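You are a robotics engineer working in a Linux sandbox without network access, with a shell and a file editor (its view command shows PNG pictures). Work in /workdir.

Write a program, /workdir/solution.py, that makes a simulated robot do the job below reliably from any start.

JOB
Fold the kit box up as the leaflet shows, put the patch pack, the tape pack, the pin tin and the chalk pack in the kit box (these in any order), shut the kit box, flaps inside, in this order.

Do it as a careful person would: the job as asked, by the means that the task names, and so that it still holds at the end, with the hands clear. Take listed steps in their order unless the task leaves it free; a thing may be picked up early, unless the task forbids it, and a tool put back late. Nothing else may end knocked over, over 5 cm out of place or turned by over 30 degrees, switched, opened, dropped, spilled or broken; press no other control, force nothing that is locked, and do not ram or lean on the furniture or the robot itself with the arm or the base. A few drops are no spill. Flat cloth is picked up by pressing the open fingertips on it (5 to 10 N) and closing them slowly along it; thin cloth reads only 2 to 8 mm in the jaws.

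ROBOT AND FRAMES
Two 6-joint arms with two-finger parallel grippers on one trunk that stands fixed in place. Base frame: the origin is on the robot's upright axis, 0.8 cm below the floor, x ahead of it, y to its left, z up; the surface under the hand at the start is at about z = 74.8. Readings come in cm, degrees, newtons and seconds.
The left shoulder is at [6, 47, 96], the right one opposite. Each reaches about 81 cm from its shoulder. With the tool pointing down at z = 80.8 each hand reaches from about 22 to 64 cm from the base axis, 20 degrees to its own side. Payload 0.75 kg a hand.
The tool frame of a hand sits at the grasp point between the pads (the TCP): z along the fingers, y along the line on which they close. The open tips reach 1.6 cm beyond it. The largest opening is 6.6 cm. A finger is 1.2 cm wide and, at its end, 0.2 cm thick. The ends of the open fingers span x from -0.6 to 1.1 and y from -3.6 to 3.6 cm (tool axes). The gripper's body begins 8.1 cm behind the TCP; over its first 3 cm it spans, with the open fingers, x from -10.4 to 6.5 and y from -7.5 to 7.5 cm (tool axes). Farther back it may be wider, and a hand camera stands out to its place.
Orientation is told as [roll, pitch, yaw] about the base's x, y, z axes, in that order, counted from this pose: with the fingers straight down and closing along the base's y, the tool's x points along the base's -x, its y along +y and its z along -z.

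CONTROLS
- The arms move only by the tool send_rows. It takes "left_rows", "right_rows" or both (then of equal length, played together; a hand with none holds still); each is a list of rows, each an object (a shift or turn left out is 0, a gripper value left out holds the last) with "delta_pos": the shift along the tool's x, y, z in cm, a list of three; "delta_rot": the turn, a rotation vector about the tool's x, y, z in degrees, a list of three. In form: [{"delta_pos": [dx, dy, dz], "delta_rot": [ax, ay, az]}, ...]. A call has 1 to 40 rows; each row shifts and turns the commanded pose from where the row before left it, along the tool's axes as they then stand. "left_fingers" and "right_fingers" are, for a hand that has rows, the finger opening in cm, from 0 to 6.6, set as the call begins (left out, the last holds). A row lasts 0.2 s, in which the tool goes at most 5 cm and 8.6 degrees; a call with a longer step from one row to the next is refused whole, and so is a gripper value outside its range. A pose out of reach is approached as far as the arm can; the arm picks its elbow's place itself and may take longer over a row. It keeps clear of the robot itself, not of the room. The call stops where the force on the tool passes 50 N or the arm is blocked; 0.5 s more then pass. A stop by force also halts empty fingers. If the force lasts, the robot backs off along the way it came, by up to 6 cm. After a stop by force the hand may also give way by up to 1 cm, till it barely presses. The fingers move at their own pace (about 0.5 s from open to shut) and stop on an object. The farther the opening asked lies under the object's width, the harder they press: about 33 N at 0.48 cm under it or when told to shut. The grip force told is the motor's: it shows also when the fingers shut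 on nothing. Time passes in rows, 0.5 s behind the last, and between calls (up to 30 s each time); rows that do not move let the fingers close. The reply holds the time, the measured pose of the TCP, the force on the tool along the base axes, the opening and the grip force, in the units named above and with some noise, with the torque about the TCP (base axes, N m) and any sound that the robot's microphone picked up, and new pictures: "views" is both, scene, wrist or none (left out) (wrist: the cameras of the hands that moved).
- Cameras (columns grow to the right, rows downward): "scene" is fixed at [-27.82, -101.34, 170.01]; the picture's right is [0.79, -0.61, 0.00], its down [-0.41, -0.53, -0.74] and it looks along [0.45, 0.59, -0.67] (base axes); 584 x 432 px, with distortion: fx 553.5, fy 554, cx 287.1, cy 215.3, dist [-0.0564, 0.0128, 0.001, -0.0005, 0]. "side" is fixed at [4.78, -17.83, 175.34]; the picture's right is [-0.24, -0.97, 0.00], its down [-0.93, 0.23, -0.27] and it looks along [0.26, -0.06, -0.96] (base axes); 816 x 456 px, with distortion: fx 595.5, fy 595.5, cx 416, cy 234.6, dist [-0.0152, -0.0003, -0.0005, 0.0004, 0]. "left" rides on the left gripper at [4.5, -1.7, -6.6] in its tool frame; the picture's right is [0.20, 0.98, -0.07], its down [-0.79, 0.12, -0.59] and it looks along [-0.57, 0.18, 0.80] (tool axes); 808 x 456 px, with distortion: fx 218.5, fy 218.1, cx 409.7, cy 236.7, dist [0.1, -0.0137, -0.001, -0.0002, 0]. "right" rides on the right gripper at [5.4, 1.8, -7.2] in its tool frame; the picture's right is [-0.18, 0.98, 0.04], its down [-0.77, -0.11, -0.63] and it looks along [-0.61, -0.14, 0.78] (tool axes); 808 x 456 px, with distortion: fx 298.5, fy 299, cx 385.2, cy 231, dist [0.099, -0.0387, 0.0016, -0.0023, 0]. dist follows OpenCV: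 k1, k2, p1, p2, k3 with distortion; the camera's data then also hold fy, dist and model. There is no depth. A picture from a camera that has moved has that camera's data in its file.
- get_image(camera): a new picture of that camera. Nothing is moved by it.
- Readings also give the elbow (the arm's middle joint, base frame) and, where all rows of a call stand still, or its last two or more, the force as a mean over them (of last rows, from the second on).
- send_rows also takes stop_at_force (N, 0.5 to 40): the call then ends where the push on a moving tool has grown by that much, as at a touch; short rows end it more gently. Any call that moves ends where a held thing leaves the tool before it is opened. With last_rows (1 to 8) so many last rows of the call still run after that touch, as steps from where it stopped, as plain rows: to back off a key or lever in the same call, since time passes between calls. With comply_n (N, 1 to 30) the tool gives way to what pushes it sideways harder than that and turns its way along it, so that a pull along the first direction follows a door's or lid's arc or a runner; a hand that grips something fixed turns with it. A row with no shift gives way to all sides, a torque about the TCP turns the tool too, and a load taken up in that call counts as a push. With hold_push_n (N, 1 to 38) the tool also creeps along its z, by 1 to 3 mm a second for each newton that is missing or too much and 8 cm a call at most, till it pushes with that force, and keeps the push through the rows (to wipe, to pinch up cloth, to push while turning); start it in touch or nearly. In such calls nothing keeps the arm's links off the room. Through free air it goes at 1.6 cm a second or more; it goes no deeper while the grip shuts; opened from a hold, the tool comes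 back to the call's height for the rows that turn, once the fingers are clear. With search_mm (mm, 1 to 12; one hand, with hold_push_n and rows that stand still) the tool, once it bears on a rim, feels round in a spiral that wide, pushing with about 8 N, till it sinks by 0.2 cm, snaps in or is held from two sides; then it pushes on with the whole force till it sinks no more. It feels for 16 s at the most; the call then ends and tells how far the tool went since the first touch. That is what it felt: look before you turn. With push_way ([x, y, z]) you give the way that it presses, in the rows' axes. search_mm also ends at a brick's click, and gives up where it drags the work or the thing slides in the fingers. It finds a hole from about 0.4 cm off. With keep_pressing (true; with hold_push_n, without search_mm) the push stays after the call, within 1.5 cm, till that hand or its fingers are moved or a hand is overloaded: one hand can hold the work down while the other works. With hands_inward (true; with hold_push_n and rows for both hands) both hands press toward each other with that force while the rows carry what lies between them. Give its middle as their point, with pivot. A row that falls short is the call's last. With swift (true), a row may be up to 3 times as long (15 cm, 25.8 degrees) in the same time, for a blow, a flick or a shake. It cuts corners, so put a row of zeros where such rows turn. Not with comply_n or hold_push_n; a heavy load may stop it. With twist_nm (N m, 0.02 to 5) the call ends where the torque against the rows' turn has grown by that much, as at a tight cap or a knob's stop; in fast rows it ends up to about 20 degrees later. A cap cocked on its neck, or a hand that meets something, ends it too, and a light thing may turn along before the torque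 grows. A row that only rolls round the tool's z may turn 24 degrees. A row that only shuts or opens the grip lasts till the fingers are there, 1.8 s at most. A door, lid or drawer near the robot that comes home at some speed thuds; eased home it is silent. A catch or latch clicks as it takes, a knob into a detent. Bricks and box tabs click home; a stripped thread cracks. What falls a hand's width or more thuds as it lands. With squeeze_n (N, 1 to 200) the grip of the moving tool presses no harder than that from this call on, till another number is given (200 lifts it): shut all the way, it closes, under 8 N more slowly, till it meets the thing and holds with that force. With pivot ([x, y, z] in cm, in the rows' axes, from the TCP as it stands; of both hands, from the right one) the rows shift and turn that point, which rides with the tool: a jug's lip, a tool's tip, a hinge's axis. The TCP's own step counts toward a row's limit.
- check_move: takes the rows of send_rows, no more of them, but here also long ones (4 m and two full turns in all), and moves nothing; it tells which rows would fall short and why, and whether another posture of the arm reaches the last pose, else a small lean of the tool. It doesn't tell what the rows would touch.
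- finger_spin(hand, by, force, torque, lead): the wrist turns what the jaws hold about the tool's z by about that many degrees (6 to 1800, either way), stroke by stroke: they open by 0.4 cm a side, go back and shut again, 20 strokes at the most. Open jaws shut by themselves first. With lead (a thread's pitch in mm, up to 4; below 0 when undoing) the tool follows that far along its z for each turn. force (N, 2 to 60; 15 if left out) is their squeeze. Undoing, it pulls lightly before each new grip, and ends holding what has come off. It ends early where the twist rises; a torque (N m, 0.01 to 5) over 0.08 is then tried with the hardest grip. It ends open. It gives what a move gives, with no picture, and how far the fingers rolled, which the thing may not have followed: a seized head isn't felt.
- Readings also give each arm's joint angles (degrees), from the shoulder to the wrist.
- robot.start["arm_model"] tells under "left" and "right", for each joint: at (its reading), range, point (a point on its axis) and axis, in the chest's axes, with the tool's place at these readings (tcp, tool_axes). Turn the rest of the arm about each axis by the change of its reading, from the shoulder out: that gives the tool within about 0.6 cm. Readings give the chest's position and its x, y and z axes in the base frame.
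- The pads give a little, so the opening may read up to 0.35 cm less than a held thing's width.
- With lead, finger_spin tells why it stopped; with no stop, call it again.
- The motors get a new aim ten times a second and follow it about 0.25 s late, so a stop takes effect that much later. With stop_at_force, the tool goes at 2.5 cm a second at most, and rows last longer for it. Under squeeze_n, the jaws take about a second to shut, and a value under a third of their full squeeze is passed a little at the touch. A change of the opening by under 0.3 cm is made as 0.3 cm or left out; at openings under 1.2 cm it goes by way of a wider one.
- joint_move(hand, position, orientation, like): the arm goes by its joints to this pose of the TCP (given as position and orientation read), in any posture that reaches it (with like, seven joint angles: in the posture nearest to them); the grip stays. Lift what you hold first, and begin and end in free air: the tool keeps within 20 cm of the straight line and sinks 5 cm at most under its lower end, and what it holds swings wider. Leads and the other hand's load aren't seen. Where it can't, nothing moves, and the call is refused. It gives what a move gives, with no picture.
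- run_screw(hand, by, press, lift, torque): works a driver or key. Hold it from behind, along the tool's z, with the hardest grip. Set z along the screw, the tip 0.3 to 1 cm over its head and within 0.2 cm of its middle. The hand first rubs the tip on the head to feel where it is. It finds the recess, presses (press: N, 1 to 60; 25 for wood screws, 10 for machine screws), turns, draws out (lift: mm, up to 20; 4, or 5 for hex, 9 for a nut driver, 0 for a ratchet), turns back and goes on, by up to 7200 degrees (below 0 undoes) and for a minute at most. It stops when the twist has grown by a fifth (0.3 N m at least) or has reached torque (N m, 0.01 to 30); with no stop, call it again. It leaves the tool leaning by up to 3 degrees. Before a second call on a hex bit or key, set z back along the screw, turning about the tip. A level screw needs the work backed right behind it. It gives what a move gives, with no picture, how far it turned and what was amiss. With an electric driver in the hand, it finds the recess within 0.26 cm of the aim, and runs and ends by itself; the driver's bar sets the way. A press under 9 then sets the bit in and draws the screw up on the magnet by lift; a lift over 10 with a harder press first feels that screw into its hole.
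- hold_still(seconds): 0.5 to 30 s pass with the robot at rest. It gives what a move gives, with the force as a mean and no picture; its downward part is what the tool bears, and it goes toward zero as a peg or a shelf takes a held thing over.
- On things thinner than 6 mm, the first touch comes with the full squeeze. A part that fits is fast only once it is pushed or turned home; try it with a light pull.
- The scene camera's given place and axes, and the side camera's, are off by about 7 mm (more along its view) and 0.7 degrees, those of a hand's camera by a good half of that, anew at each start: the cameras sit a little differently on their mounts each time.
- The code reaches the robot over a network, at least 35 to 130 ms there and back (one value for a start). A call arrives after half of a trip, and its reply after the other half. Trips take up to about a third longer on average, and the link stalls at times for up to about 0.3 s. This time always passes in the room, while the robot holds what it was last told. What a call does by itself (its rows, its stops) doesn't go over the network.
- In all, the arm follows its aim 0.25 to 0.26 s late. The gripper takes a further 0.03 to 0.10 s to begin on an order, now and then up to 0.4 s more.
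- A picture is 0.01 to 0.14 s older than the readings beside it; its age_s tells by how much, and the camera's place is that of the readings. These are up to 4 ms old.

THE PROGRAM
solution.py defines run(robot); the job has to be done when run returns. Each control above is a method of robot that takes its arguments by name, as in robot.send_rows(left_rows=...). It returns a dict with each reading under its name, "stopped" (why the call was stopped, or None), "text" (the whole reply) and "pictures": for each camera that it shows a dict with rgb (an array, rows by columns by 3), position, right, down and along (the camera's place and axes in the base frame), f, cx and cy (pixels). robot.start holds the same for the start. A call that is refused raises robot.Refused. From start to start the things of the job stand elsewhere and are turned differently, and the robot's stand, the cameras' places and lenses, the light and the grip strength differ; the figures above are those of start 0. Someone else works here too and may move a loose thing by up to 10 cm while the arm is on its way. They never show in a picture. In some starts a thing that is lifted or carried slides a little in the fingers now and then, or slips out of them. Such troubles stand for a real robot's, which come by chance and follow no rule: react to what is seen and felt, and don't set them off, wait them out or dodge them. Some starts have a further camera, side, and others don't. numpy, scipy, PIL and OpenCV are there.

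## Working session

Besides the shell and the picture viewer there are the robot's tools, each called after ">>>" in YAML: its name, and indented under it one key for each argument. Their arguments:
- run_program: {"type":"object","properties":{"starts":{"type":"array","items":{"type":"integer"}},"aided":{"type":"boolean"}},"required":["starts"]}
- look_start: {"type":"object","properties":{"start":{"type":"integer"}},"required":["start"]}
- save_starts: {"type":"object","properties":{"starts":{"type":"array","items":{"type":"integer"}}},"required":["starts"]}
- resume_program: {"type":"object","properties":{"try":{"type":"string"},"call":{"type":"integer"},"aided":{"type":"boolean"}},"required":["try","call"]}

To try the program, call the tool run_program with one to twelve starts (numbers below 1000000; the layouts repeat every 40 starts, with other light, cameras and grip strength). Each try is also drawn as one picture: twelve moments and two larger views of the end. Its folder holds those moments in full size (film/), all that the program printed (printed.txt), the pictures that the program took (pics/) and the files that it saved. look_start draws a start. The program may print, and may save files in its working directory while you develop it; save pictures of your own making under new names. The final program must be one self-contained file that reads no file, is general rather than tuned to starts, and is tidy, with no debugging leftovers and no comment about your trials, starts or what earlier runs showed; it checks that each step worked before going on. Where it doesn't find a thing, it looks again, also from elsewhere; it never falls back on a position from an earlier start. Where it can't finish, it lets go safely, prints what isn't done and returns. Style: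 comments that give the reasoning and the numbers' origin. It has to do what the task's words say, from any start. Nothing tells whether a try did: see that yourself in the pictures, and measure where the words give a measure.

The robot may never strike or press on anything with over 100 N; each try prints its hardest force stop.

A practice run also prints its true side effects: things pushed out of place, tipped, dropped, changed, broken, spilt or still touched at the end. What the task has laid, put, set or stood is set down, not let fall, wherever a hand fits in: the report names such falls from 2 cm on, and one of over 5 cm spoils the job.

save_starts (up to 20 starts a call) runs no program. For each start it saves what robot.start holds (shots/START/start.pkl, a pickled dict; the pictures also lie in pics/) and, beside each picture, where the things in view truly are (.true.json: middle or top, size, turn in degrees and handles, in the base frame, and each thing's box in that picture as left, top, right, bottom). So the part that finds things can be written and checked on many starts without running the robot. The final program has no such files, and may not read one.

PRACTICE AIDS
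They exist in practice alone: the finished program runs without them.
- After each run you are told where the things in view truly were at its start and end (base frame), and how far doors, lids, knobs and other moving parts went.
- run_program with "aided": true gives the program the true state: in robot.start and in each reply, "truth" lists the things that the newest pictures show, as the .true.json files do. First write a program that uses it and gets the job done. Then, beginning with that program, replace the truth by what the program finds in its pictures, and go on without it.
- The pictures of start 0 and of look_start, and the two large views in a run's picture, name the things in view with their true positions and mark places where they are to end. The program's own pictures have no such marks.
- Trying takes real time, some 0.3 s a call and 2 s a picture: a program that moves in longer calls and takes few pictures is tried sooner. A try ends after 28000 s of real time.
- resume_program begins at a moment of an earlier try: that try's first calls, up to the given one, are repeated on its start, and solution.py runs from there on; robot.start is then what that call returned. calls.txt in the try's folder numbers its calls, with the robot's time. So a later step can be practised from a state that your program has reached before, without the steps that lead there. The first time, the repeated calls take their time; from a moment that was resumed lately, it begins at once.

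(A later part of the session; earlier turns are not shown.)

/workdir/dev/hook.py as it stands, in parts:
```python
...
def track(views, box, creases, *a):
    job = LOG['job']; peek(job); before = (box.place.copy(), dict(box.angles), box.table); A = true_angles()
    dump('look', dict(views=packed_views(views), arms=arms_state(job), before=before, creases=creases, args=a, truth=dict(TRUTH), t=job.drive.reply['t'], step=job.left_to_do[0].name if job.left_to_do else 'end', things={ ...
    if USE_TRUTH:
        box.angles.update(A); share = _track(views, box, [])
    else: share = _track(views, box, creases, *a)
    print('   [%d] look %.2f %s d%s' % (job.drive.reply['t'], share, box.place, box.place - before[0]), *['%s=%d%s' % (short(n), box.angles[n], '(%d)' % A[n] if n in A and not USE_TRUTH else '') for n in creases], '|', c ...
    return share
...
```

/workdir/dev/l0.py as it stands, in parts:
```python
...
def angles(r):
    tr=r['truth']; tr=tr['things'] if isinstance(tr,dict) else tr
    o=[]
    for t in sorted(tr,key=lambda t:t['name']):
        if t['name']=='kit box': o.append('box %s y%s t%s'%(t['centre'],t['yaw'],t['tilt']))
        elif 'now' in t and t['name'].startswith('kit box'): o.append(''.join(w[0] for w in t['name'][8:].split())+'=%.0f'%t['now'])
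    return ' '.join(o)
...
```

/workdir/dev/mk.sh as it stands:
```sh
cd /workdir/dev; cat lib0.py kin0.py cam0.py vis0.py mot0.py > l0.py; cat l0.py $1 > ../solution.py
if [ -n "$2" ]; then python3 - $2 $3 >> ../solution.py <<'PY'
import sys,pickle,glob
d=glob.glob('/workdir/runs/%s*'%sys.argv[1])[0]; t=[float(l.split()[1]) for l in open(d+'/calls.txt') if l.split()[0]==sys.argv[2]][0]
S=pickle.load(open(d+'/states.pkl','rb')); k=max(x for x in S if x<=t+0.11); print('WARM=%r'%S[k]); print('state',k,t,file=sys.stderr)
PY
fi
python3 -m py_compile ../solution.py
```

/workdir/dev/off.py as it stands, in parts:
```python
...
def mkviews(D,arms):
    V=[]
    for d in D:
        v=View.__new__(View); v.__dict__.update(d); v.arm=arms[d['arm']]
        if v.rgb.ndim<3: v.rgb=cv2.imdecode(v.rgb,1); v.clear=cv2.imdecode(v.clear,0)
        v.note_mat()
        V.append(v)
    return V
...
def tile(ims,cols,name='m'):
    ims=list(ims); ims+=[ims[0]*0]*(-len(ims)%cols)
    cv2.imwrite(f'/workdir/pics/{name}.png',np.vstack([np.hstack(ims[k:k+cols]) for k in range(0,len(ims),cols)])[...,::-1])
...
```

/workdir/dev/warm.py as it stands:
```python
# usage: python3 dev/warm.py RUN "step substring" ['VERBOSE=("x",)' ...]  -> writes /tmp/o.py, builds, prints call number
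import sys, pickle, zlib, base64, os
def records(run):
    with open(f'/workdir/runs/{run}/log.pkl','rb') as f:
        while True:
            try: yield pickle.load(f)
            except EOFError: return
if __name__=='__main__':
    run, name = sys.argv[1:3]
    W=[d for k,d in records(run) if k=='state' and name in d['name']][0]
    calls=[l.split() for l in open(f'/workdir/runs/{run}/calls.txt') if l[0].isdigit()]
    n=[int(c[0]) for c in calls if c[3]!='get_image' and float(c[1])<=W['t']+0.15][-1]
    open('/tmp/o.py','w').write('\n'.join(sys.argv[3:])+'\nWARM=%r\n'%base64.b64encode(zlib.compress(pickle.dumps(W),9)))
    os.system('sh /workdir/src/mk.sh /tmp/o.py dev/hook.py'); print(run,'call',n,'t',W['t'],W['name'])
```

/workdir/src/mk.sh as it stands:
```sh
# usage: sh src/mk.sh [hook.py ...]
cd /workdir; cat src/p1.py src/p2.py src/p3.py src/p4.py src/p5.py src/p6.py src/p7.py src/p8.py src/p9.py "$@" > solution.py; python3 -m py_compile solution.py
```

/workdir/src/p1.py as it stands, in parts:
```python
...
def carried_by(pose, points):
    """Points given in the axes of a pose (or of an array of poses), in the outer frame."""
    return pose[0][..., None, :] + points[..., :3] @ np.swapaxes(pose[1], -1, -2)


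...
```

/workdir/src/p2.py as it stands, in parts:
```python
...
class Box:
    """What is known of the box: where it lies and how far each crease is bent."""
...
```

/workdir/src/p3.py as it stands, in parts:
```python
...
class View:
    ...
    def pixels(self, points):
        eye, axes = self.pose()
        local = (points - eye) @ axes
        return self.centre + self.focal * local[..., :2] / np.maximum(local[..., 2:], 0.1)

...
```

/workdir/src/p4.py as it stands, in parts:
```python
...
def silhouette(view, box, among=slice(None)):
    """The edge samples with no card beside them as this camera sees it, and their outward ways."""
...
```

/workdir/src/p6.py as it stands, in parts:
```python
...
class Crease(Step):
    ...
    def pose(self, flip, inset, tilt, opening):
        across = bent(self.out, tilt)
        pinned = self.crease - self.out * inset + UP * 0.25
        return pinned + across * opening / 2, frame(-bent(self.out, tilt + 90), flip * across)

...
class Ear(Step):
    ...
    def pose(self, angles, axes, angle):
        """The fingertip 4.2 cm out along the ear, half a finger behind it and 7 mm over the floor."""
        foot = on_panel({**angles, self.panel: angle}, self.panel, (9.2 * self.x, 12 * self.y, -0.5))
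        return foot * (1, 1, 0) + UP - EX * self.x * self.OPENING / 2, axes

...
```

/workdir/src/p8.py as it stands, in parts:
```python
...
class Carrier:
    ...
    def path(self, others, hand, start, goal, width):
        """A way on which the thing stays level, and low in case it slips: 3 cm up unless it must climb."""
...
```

>>> resume_program:
  try: "046_start66"
  call: 493
  aided: true

```text
start 66: the program ran to its end; ended at 2108 s after 1029 calls; force stops 0; side effects: none; picture: runs/049_start66/film.png
truly, at the start (base frame, cm): kit box middle [33.9, -17.6, 73.6], turned 172.0 degrees; patch pack middle [40.0, 12.6, 74.5], turned 152.0 degrees; kit box inside top [33.9, -17.8, 73.8], turned 172.0 degrees; tape pack middle [51.7, 8.0, 74.3], turned -179.0 degrees; pin tin middle [49.6, 22.1, 74.5], turned 49.0 degrees; chalk pack middle [40.2, 23.6, 74.4], turned -37.0 degrees; kit box front wall middle [35.5, -6.9, 73.6], turned to -0.0 degrees (shut 90.0, open 0.0); kit box wall top middle [35.9, -3.9, 73.6], turned to -0.0 degrees (shut 90.0, open 0.0); kit box right side middle [22.7, -16.0, 73.6], turned to -0.0 degrees (shut 90.0, open 0.0); kit box right front ear middle [24.3, -5.3, 73.6], turned to -0.0 degrees (shut 90.0, open 0.0); kit box inner wall middle [36.3, -1.0, 73.6], turned to -0.0 degrees (shut 90.0, open 0.0); kit box left side middle [45.1, -19.2, 73.6], turned to -0.0 degrees (shut 90.0, open 0.0); kit box left front ear middle [46.7, -8.6, 73.6], turned to -0.0 degrees (shut 90.0, open 0.0); kit box back wall middle [32.4, -28.3, 73.6], turned to -0.0 degrees (shut 90.0, open 0.0); kit box right back ear middle [21.2, -26.6, 73.6], turned to 0.0 degrees (shut 90.0, open 0.0); kit box left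 back ear middle [43.6, -29.9, 73.6], turned to 0.0 degrees (shut 90.0, open 0.0)
truly, at the end (base frame, cm): kit box middle [38.5, -0.4, 73.6], turned 152.0 degrees; rod collar middle [38.8, 46.0, 74.0], turned 62.0 degrees; reel rod middle [47.3, 49.0, 80.4], turned 81.0 degrees; rod collar middle [32.7, 56.1, 74.0], turned 43.0 degrees; side wall middle [50.6, 36.4, 79.1], turned -99.0 degrees; side wall middle [49.7, 30.9, 79.1], turned -99.0 degrees; slotted block middle [50.2, 33.7, 74.6], turned -99.0 degrees; reel rod middle [56.1, 47.6, 80.4], turned 81.0 degrees; rod block middle [51.7, 48.3, 74.9], turned -99.0 degrees; kit box lid flap middle [42.6, 7.4, 79.1], turned to 33.0 degrees (shut 90.0, open 0.0); kit box wall top middle [42.2, 6.5, 79.0], turned to 87.9 degrees (shut 90.0, open 0.0)
truly, parts that move: kit box front wall turns from 90 (shut) to 0 (open) degrees: -0 at the start, -0 to 90.7 on the way, 89.5 at the end; kit box wall top turns from 90 (shut) to 0 (open) degrees: -0 at the start, -0 to 94.8 on the way, 87.9 at the end; kit box right side turns from 90 (shut) to 0 (open) degrees: -0 at the start, -0 to 89.8 on the way, 89.5 at the end; kit box right front ear turns from 90 (shut) to 0 (open) degrees: -0 at the start, -0 to 162.3 on the way, 89.6 at the end; kit box inner wall turns from 90 (shut) to 0 (open) degrees: -0 at the start, -0 to 127.5 on the way, 91.4 at the end; kit box left side turns from 90 (shut) to 0 (open) degrees: -0 at the start, -0 to 89.8 on the way, 89.5 at the end; kit box left front ear turns from 90 (shut) to 0 (open) degrees: -0 at the start, -0 to 158.6 on the way, 89.6 at the end; kit box back wall turns from 90 (shut) to 0 (open) degrees: -0 at the start, -0.5 to 90.6 on the way, 87.8 at the end
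The kit box is folded, packed and shut.
sim 2107 real 1524
```

```bash
cd /workdir && grep -v "^      [mw] " runs/049_start66/log.txt | cut -c1-150 | sed 's/  */ /g'
```

```text
turning in the far back ear
 setting the patch pack aside
 moving the box to [38.0, -4.0, 7.5]
 [740] look 0.71 [37.9 -4.1 7.3] d[-0.1 -0.1 -0.2] | 
 [798] look 0.81 [37.9 -4.1 7. ] d[ 0. 0.1 -0.3] fbe=94 | 
turning in the near back ear
 [847] look 0.80 [37.9 -4. 7. ] d[ 0. 0. -0.] nbe=93 | 
turning in the far front ear
 setting the tape pack aside
 [935] look 0.83 [38. -3.9 7.1] d[0.1 0.1 0.2] ffe=94 | 
turning in the near front ear
 [1004] look 0.74 [38. -4. 7.4] d[-0. -0.1 0.3] nfe=96 | 
lifting the front wall
 [1055] look 0.73 [38. -4. 7.5] d[ 0. -0. 0.1] fr=30 | 
locking the front wall
 [1145] heard: click, click
 [1169] look 0.64 [37.8 -4. 7.1] d[-0.2 0. -0.4] fr=89 ri=78 in=100 fs=88 ns=88 ffe=89 nfe=89 | 
seating the front wall
 sunk -0.007
 sunk -0.002
 sunk -0.006
 sunk 0.013
 sunk 0.073
 sunk 0.3
 [1225] look 0.65 [37.8 -3.8 6.9] d[-0. 0.2 -0.2] | 
folding up the near wing
 [1280] look 0.68 [37.9 -3.7 7. ] d[0.1 0. 0.1] nw=39 | 
 [1329] look 0.69 [38.1 -3.6 7.2] d[0.1 0.1 0.3] nw=63 | 
folding up the far wing
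 moving the box to [34.0, 2.0, -7.5]
 [1358] look 0.56 [34.1 2. -7.9] d[ 0.1 0. -0.4] | 
 [1407] look 0.66 [34.3 2. -8.1] d[ 0.2 -0.1 -0.2] fw=40 | 
 [1461] look 0.67 [34.2 1.9 -7.9] d[-0.1 -0. 0.1] fw=63 | 
folding up the tuck
 [1516] look 0.80 [34.2 2.1 -7.8] d[0. 0.2 0.1] tu=38 | 
 [1570] look 0.75 [34.3 2.2 -7.8] d[0.1 0.1 0.1] tu=95 | 
 [1627] look 0.80 [34.5 2.4 -7.7] d[0.1 0.2 0.1] tu=103 | 
raising the back wall and the lid
 [1700] look 0.72 [34.4 2.5 -7.7] d[-0. 0.2 -0. ] ba=42 li=9 | 
packing the tape pack
 [1746] look 0.67 [34.5 3. -7.3] d[0. 0.4 0.4] | 
packing the pin tin
 [1784] look 0.56 [34.6 3.7 -7.8] d[ 0.2 0.7 -0.6] | 
packing the patch pack
 [1837] look 0.62 [34.6 3.7 -7.8] d[ 0. -0.1 -0. ] | 
packing the chalk pack
 [1877] look 0.56 [34.6 3.7 -7.8] d[ 0. 0.1 -0. ] | 
bringing the lid's wings inside
 moving the box to [38.0, -2.0, -30.0]
 [1907] look 0.68 [ 38.1 -1.9 -30.3] d[ 0.1 0.1 -0.3] | 
 [1952] look 0.63 [ 38.7 -0.6 -34.3] d[ 0.7 1.3 -4. ] ba=42 li=22 fw=63 nw=63 | li=22 tu=52
 [1996] look 0.72 [ 38.9 -1.3 -29. ] d[ 0.2 -0.7 5.2] ba=89 li=52 fw=87 nw=87 | ba=89
shutting the lid
 [2051] look 0.80 [ 39.1 -1. -28.9] d[0.2 0.4 0.1] ba=87 li=86 | 
 [2096] look 0.72 [ 39.1 -0.9 -28.9] d[ 0. 0.1 -0. ] ba=87 li=87 | 
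The kit box is folded, packed and shut.
sim 2107 real 1524
```

View /workdir/runs/049_start66/film.png

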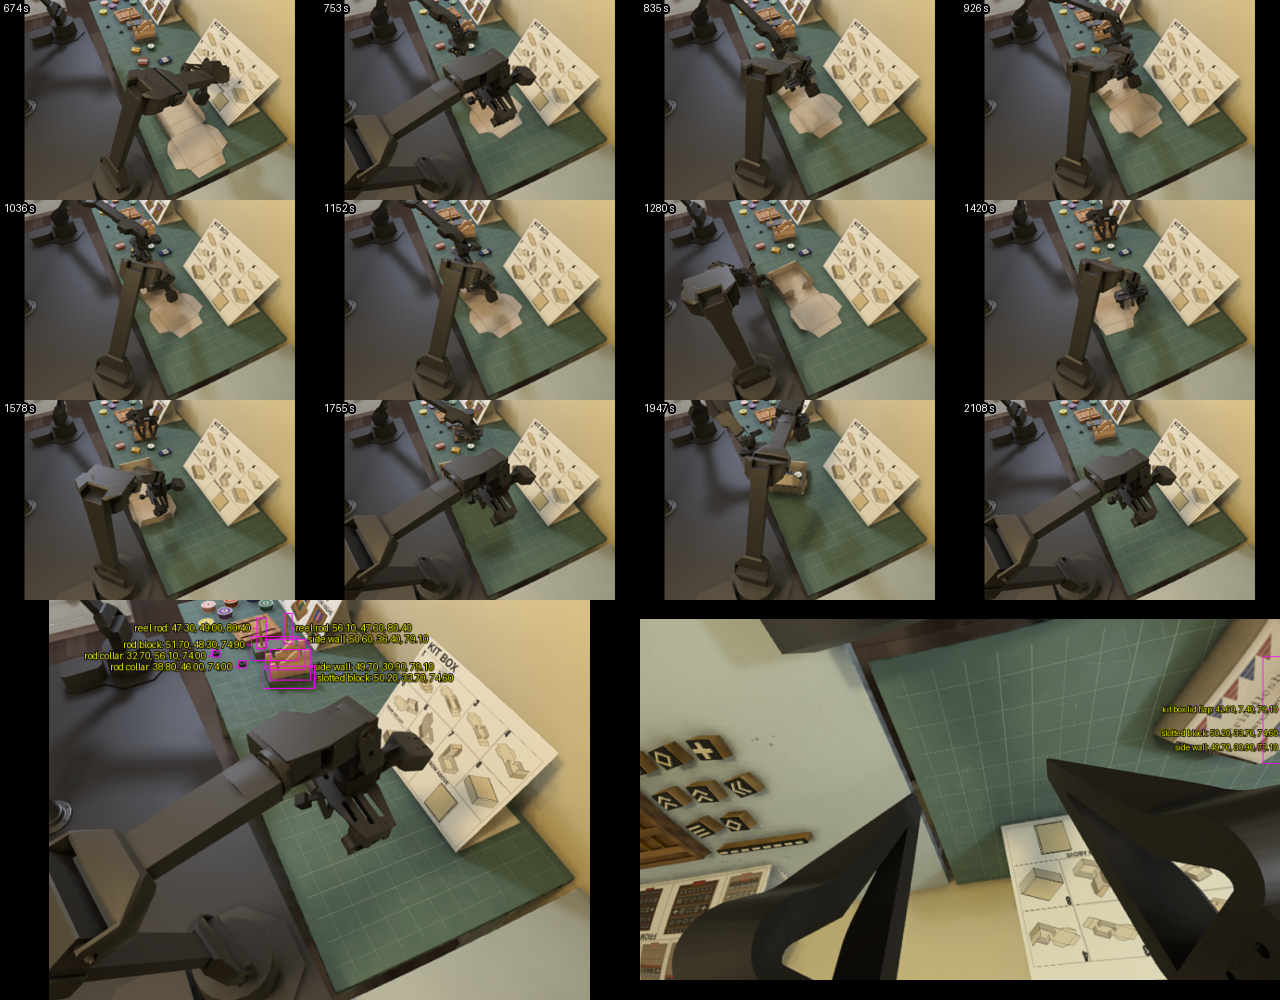

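```bash
cd /workdir && f() { awk "/^$1/{p=1} /^$2/{p=0} p" runs/$3/log.txt | sed 's/^      //; s/  */ /g; s/\[ /[/g; s/ \]/]/g' | cut -c1-190; }; f "seating" "folding up the near wing" 049_start66 | grep -v "^w" | tail -17; f "raising" "packing the patch" 049_start66;  f "bringing" "zzz" 049_start66
```

```text
m l [-0. 6.9 6.6] e[-0. 0. -0.] F[0 1 1] w6.58/0 
m l [-0.1 6.7 6.2] e[-0.1 -0.1 0.3] F[-3 3 7] w6.58/0 
m l [-0.1 6.7 6.2] e[-0.1 -0.2 0.3] F[-4 6 16] w6.58/0 
m l [-0. 6.7 6.2] e[-0. -0.2 0.3] F[-6 5 20] w6.58/0 
sunk -0.007
m l [-0. 6.7 6.2] e[-0. -0.2 0.3] F[-4 7 25] w6.58/0 
sunk -0.002
m l [-0. 6.7 6.2] e[-0. -0.2 0.3] F[-4 2 30] w6.58/0 
sunk -0.006
m l [-0. 6.7 6.2] e[-0. -0.2 0.3] F[-1 3 33] w6.58/0 
sunk 0.013
m l [-0. 6.7 6.1] e[-0. -0.1 0.2] F[-1 2 35] w6.58/0 ri=89 in=91
sunk 0.073
m l [-0.3 6.6 5.9] e[-0.3 -0.2 0.] F[-2 4 44] w6.58/0 ri=94 in=85 ns=89
sunk 0.3
m l [-0. 6.8 9.] e[-0. -0.1 0.] F[-1 0 -4] w6.58/0 
 [1225] look 0.65 [37.8 -3.8 6.9] d[-0. 0.2 -0.2] | 
raising the back wall and the lid
m l [0.1 1.4 1.3] e[0.1 -0.1 0.1] F[-2 2 2] w0.00/23 
m l [0.1 1.5 0.6] e[0.1 -0. 0.] F[-1 1 2] w0.00/23 
m l [-0. 1.5 0.3] e[-0. 0. -0.3] F[-4 4 12] w0.00/23 
m l [-0. 1.5 0.3] e[-0. 0. -0.3] F[-4 5 17] w0.00/23 
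m l [0. 1.5 0.3] e[0. 0. -0.3] F[-2 5 21] w0.00/23 
m r [0. -28.7 8.9] e[0. -0. -0.1] F[0 0 2] w4.51/0 
m r [-0. -28.7 1.8] e[-0. -0. 0.] F[1 1 2] w4.51/0 
m r [-0.2 -28.8 1.5] e[-0.2 -0.1 -0.3] F[0 1 1] w0.50/0 tu=86
m r [-0.1 -9.8 22.] e[-0.1 -0.1 -0.3] F[-2 -7 -2] w0.23/12 ba=78 li=9 tu=1
w r [-0.1 -9.8 22.] e[-0.1 -0.1 -0.3] F[-4 -6 -1] w0.23/13 
m r [-0.1 -2. 20.8] e[-0.1 -0.2 -0.2] F[-4 -10 -1] w0.23/13 ba=90 li=22 tu=-24
w r [-0.1 -2. 20.8] e[-0.1 -0.1 -0.2] F[-3 -9 -2] w0.23/12 
m r [-0.1 -5.4 21.6] e[-0.1 0.4 1.] F[3 6 7] w0.23/12 ba=80 tu=-18
w r [-0.1 -5.4 21.6] e[-0.1 0.4 1.] F[3 7 6] w0.23/12 
m r [-0.1 -17.2 19.9] e[-0.1 0.1 0.1] F[2 5 1] w0.23/12 ba=54 li=13 tu=21
w r [-0.1 -17.2 19.9] e[-0.1 0. 0.1] F[1 5 1] w0.23/12 
m r [0. -17.3 19.9] e[0. -0. 0.1] F[2 4 1] w6.56/0 ba=48 li=10
m r [0.1 -17.3 21.6] e[0.1 -0. -0.2] F[1 0 -2] w6.56/0 
m l [-0. 1.5 8.9] e[-0. -0. -0.1] F[0 0 -3] w0.00/23 ba=42
 [1700] look 0.72 [34.4 2.5 -7.7] d[-0. 0.2 -0.] ba=42 li=9 | 
packing the tape pack
m l [19.8 13.5 3.] e[-0.1 0.1 0.] F[-5 3 1] w5.89/0 
m l [19.9 13.5 0.2] e[-0. 0.1 -0.2] F[-5 4 2] w5.89/0 
m l [20. 13.4 0.2] e[0.1 -0. -0.2] F[-6 3 2] w3.74/5 
m l [-3. 2.9 2.9] e[-0. -0. -0.1] F[1 0 1] w3.72/7 
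m l [-3.2 2.9 0.9] e[-0.2 -0. 0.1] F[-3 2 5] w3.73/8 
m l [-3.3 2.9 0.6] e[-0.3 0. -0.2] F[-3 2 2] w4.52/0 
m l [-3. 2.9 9.1] e[-0.1 -0. 0.1] F[0 1 -3] w4.52/0 
 [1746] look 0.67 [34.5 3. -7.3] d[0. 0.4 0.4] | 
packing the pin tin
m l [13.7 20.6 3.1] e[-0. 0. -0.] F[0 -1 1] w6.60/0 
m l [13.7 20.6 0.4] e[0. 0. -0.1] F[-6 4 2] w6.60/0 
m l [13.9 20.6 0.4] e[0.2 -0. -0.1] F[-5 4 2] w4.87/7 
m l [4.8 2.8 2.9] e[-0. 0.2 -0.2] F[0 0 0] w4.87/7 
m l [4.9 2.5 0.9] e[0. -0.1 0.1] F[-2 3 2] w4.87/6 
m l [4.9 2.4 0.9] e[0.1 -0.2 0.1] F[-3 3 2] w5.68/0 
m l [4.9 2.6 9.] e[0.1 -0. -0.] F[0 0 -3] w5.68/0 
 [1784] look 0.56 [34.6 3.7 -7.8] d[0.2 0.7 -0.6] | 
bringing the lid's wings inside
 moving the box to [38.0, -2.0, -30.0]
m l [-0.1 8. 3.4] e[-0.1 0.1 0.1] F[1 1 1] w3.40/0 
m l [-0.2 8. 3.1] e[-0.2 0.2 -0.2] F[-3 3 2] w0.86/22 
m l [-0.2 7.8 3.1] e[-0.2 -0. -0.2] F[-5 2 1] w0.86/21 in=91
m l [-0. 7.8 3.] e[-0. -0.1 -0.3] F[-6 3 1] w2.87/0 ri=87
m l [-0.1 7.7 8.9] e[-0.1 -0.1 -0.1] F[0 -1 -3] w2.87/0 
 [1907] look 0.68 [38.1 -1.9 -30.3] d[0.1 0.1 -0.3] | 
m l [-15.2 -19.6 13.5] e[-0.2 -0.2 1.] F[-1 0 1] w0.00/19 
m r [8.5 -16.5 12.9] e[0.6 -0. -0.1] F[5 3 -1] w0.00/10 l [-8.5 -16.9 12.8] e[-0.6 -0.4 -0.3] F[-7 6 0] w0.00/20 ba=38 fw=92 nw=86
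m r [8.3 2. 7.4] e[0.4 -0.1 0.3] F[-1 -6 5] w0.00/10 l [-8. 1.9 7.] e[-0.1 -0.2 -0.] F[1 -1 2] w0.00/20 li=45 fw=64 nw=65
w r [8.3 2. 7.3] e[0.4 -0.1 0.2] F[-1 -5 4] w0.00/10 l [-8. 1.9 7.] e[-0.1 -0.2 -0.1] F[0 -1 1] w0.00/20 
m r [12. 1.9 6.9] e[0. -0.2 -0.2] F[-4 -9 0] w0.00/10 l [-11.9 2.2 7.2] e[0.1 0. 0.1] F[4 -2 -2] w0.00/20 ba=42
m l [-12. 2.1 9.1] e[0. 0. 0.] F[1 -1 -3] w0.00/19 
m r [12. 1.9 9.] e[0. -0.3 -0.1] F[0 0 -2] w0.00/10 
 [1952] look 0.63 [38.7 -0.6 -34.3] d[0.7 1.3 -4.] ba=42 li=22 fw=63 nw=63 | li=22 tu=52
m l [-15. -17.2 14.1] e[-0. 0.1 -0.2] F[-3 4 0] w0.00/23 
m r [8.6 -13.9 13.9] e[0.7 -0.1 -0.] F[4 4 -1] w0.00/0 l [-8.4 -14.1 13.8] e[-0.5 -0.3 -0.2] F[-6 4 1] w0.00/23 fw=90 nw=86
m r [9. 2. 7.2] e[1.1 -0.2 0.2] F[0 -6 4] w0.00/0 l [-8.1 2.1 6.9] e[-0.2 -0. -0.1] F[-2 -1 2] w0.00/23 li=54 nw=91
w r [9. 2. 7.2] e[1.1 -0.1 0.1] F[0 -6 2] w0.00/0 l [-8.1 2.1 6.9] e[-0.2 -0. -0.1] F[-2 0 2] w0.00/23 
m r [12. 2. 7.] e[0. -0.2 -0.1] F[-4 -8 0] w0.00/0 l [-11.9 2.2 7.1] e[0.1 0.1 0.1] F[4 -2 -3] w0.00/23 fw=87 nw=87
m l [-12. 2.2 9.1] e[-0. 0. 0.] F[0 1 -3] w0.00/23 
m r [12. 1.9 9.] e[0. -0.2 -0.] F[0 1 -3] w0.00/0 
 [1996] look 0.72 [38.9 -1.3 -29.] d[0.2 -0.7 5.2] ba=89 li=52 fw=87 nw=87 | ba=89
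shutting the lid
m r [-0.1 -2. 11.9] e[-0.1 -0.1 0.] F[0 1 2] w0.00/13 
m r [-0. -0. 9.1] e[-0. -0.1 -0.] F[-1 -6 2] w0.00/14 li=65
m l [-0. 12.8 12.3] e[-0. 0. -0.2] F[-5 0 1] w3.01/0 
m l [0.1 7.6 8.8] e[0.1 1. -0.3] F[-7 2 1] w3.04/0 tu=90
m l [0.5 8.2 6.5] e[0.5 1.1 0.] F[-4 4 3] w3.01/0 r [0.1 0.6 8.2] e[0.1 -0. 0.5] F[-1 -12 11] w0.00/14 li=72 tu=92
m l [0. 14.2 12.5] e[0. 0.1 0.1] F[1 0 -3] w3.01/0 li=75 tu=52
m r [0.1 1.2 6.] e[0.1 0.4 0.8] F[1 -1 9] w0.00/14 li=87 tu=21
m r [0.1 1.2 5.9] e[0.1 0.4 0.8] F[0 -2 9] w0.00/14 
w r [0.1 1.2 5.9] e[0.1 0.4 0.8] F[0 0 8] w0.00/14 tu=15
m l [-0. 14.3 14.5] e[-0. 0.2 0.1] F[0 0 -4] w3.01/0 
m r [0. 0.8 8.9] e[0. -0.1 -0.1] F[0 -1 -2] w0.00/14 tu=33
 [2051] look 0.80 [39.1 -1. -28.9] d[0.2 0.4 0.1] ba=87 li=86 | 
m r [0. -0.4 10.] e[0. -0.1 0.] F[0 1 2] w0.00/0 
m r [0.1 -0. 9.] e[0.1 -0.1 -0.1] F[-1 -6 1] w0.00/0 
m l [-0. 12.8 12.4] e[-0. 0.1 -0.] F[-5 0 0] w2.98/0 
m l [-0.1 6.5 8.9] e[-0.1 -0. -0.2] F[-2 0 1] w2.98/0 
m l [0. 6.9 6.6] e[0. -0.2 0.1] F[-4 1 3] w2.98/0 r [-0. 0.5 7.6] e[-0. -0.1 -0.1] F[1 -5 1] w0.00/0 tu=36
m l [0.1 14.1 12.4] e[0.1 0. -0.] F[1 -1 -3] w2.98/0 
m r [0. 1.1 5.9] e[0. 0.3 0.8] F[0 -4 9] w0.00/0 tu=15
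m r [0. 1.2 5.9] e[0. 0.3 0.8] F[0 -4 11] w0.00/0 tu=11
w r [0. 1.2 5.8] e[0. 0.3 0.7] F[1 -3 9] w0.00/0 tu=6
m l [-0. 14.1 14.6] e[-0. -0. 0.1] F[0 -1 -3] w2.98/0 
m r [-0.1 0.6 9.] e[-0.1 -0.2 0.] F[0 0 -2] w0.00/0 tu=33
 [2096] look 0.72 [39.1 -0.9 -28.9] d[0. 0.1 -0.] ba=87 li=87 | 
The kit box is folded, packed and shut.
sim 2107 real 1524
```

```bash
cd /workdir && cat dev/off.py | cut -c1-240; cat dev/dry.sh
```

```text
# offline helpers: load src + pickled views
import pickle,types,sys,glob,time,os
for p in '123456789':
    if os.path.exists(f'/workdir/src/p{p}.py'): exec(compile(open(f'/workdir/src/p{p}.py').read(),f'/workdir/src/p{p}.py','exec'))
np.set_printoptions(precision=2,suppress=True,linewidth=170)
def mkviews(D,arms):
    V=[]
    for d in D:
        v=View.__new__(View); v.__dict__.update(d); v.arm=arms[d['arm']]
        if v.rgb.ndim<3: v.rgb=cv2.imdecode(v.rgb,1); v.clear=cv2.imdecode(v.clear,0)
        v.note_mat()
        V.append(v)
    return V
def survey(st):
    D,M,T=pickle.load(open(f'/workdir/runs/044_start{st}/views.pkl','rb'))
    arms={h:types.SimpleNamespace(hand=h,offset=np.zeros(6),mount=M[h],mat_colours=[]) for h in HANDS}
    return mkviews(D,arms),arms,T
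def tile(ims,cols,name='m'):
    ims=list(ims); ims+=[ims[0]*0]*(-len(ims)%cols)
    cv2.imwrite(f'/workdir/pics/{name}.png',np.vstack([np.hstack(ims[k:k+cols]) for k in range(0,len(ims),cols)])[...,::-1])
ST=(40,53,44,66,74,51)
_solve=Arm.solve
def solve(self,pose):
    q,room=inverse(self.hand,pose)
    if room<-0.5: print('  REACH',np.degrees(q).round(),pose[0],[f.name for f in __import__('traceback').extract_stack()[-7:-2]])
    return _solve(self,pose)
Arm.solve=solve
_plan=Carrier.plan
def plan(self):
    p=_plan(self)
    if os.environ.get('V'): print(' plan',self.name,p.hand,p.pick[0],p.pick[1][:,2],p.target,round(p.strain,1))
    return p
Carrier.plan=plan
_travel=Pilot.travel
def travel(self,hand,pose,fingers=None):
    try: _travel(self,hand,pose,fingers)
    except Setback:
        for q in (self.drive.arms[hand].q,inverse(hand,pose)[0]):
            c,r=arm_spheres(hand,q,OPEN); S=self.scene; G=np.array([S.room.gap(c),S.card_and_things().query(c)[0],c[:,2]-S.box.table])-r
            print(' WAY',G.min(1),G.argmin(1),round(self.gap(hand,[q],OPEN),1),round(self.route(hand,pose,OPEN)[0],1))
        raise
Pilot.travel=travel
cd /workdir; (python3 dev/dry2.py 40 53 44 > /tmp/a.txt 2>&1 & python3 dev/dry2.py 66 74 51 > /tmp/b.txt 2>&1; wait); cat /tmp/a.txt /tmp/b.txt | sed 's/setting the \([a-z]*\) [a-z]* aside; /\1 /g' | cut -c1-450
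```

```bash
cd /workdir && cat >> dev/off.py <<'EOF'
sys.path.insert(0,'/workdir/dev')
from warm import records
TN = {'front': 'front wall', 'rim': 'wall top', 'inner': 'inner wall', 'back': 'back wall', 'lid': 'lid', 'tuck': 'lid flap'}
for a, b in (('far', 'left'), ('near', 'right')):
    TN.update({a + ' side': b + ' side', a + ' front ear': b + ' front ear', a + ' back ear': b + ' back ear', a + ' wing': b + ' lid wing'})
def short(n): return ''.join(w[0] for w in n.split()) if ' ' in n else n[:2]
def unpack(d):
    arms={h:types.SimpleNamespace(hand=h,offset=a[0],mount=a[1],mat_colours=list(a[2])) for h,a in d['arms'].items()}
    V=mkviews(d['views'],arms); box=Box(d['before'][2]); box.place=d['before'][0].copy(); box.angles=dict(d['before'][1])
    A={n:d['truth']['kit box '+t]['now'] for n,t in TN.items() if 'kit box '+t in d['truth']}
    return V,box,A
def drawn(v,box,scale=0.6,outline=True):
    im=v.rgb.copy(); im[v.clear==0]//=2
    if outline:
        for p in v.pixels(carried_by(box.pose(),silhouette(v,box)[1])): cv2.circle(im,tuple(np.clip(p,-999,9999).astype(int).tolist()),2,(255,0,255),-1)
    return cv2.resize(im,None,fx=scale,fy=scale,interpolation=cv2.INTER_AREA)
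EOF
cat > dev/t5.py <<'EOF'
exec(open('/workdir/dev/off.py').read())
L=[d for k,d in records(sys.argv[1]) if k=='look' and any(abs(d['t']-int(t))<2 for t in sys.argv[2:])]
ims=[]
for d in L:
    V,box,A=unpack(d); box.angles.update(A); track(V,box,[]); ims+=[drawn(v,box,0.5) for v in V[:2]]
tile(ims,4)
EOF
python3 dev/t5.py 049_start66 798 1004 1055 1169 1329 1627 1877 1996 2051 1700
```

```text
(no output)
```

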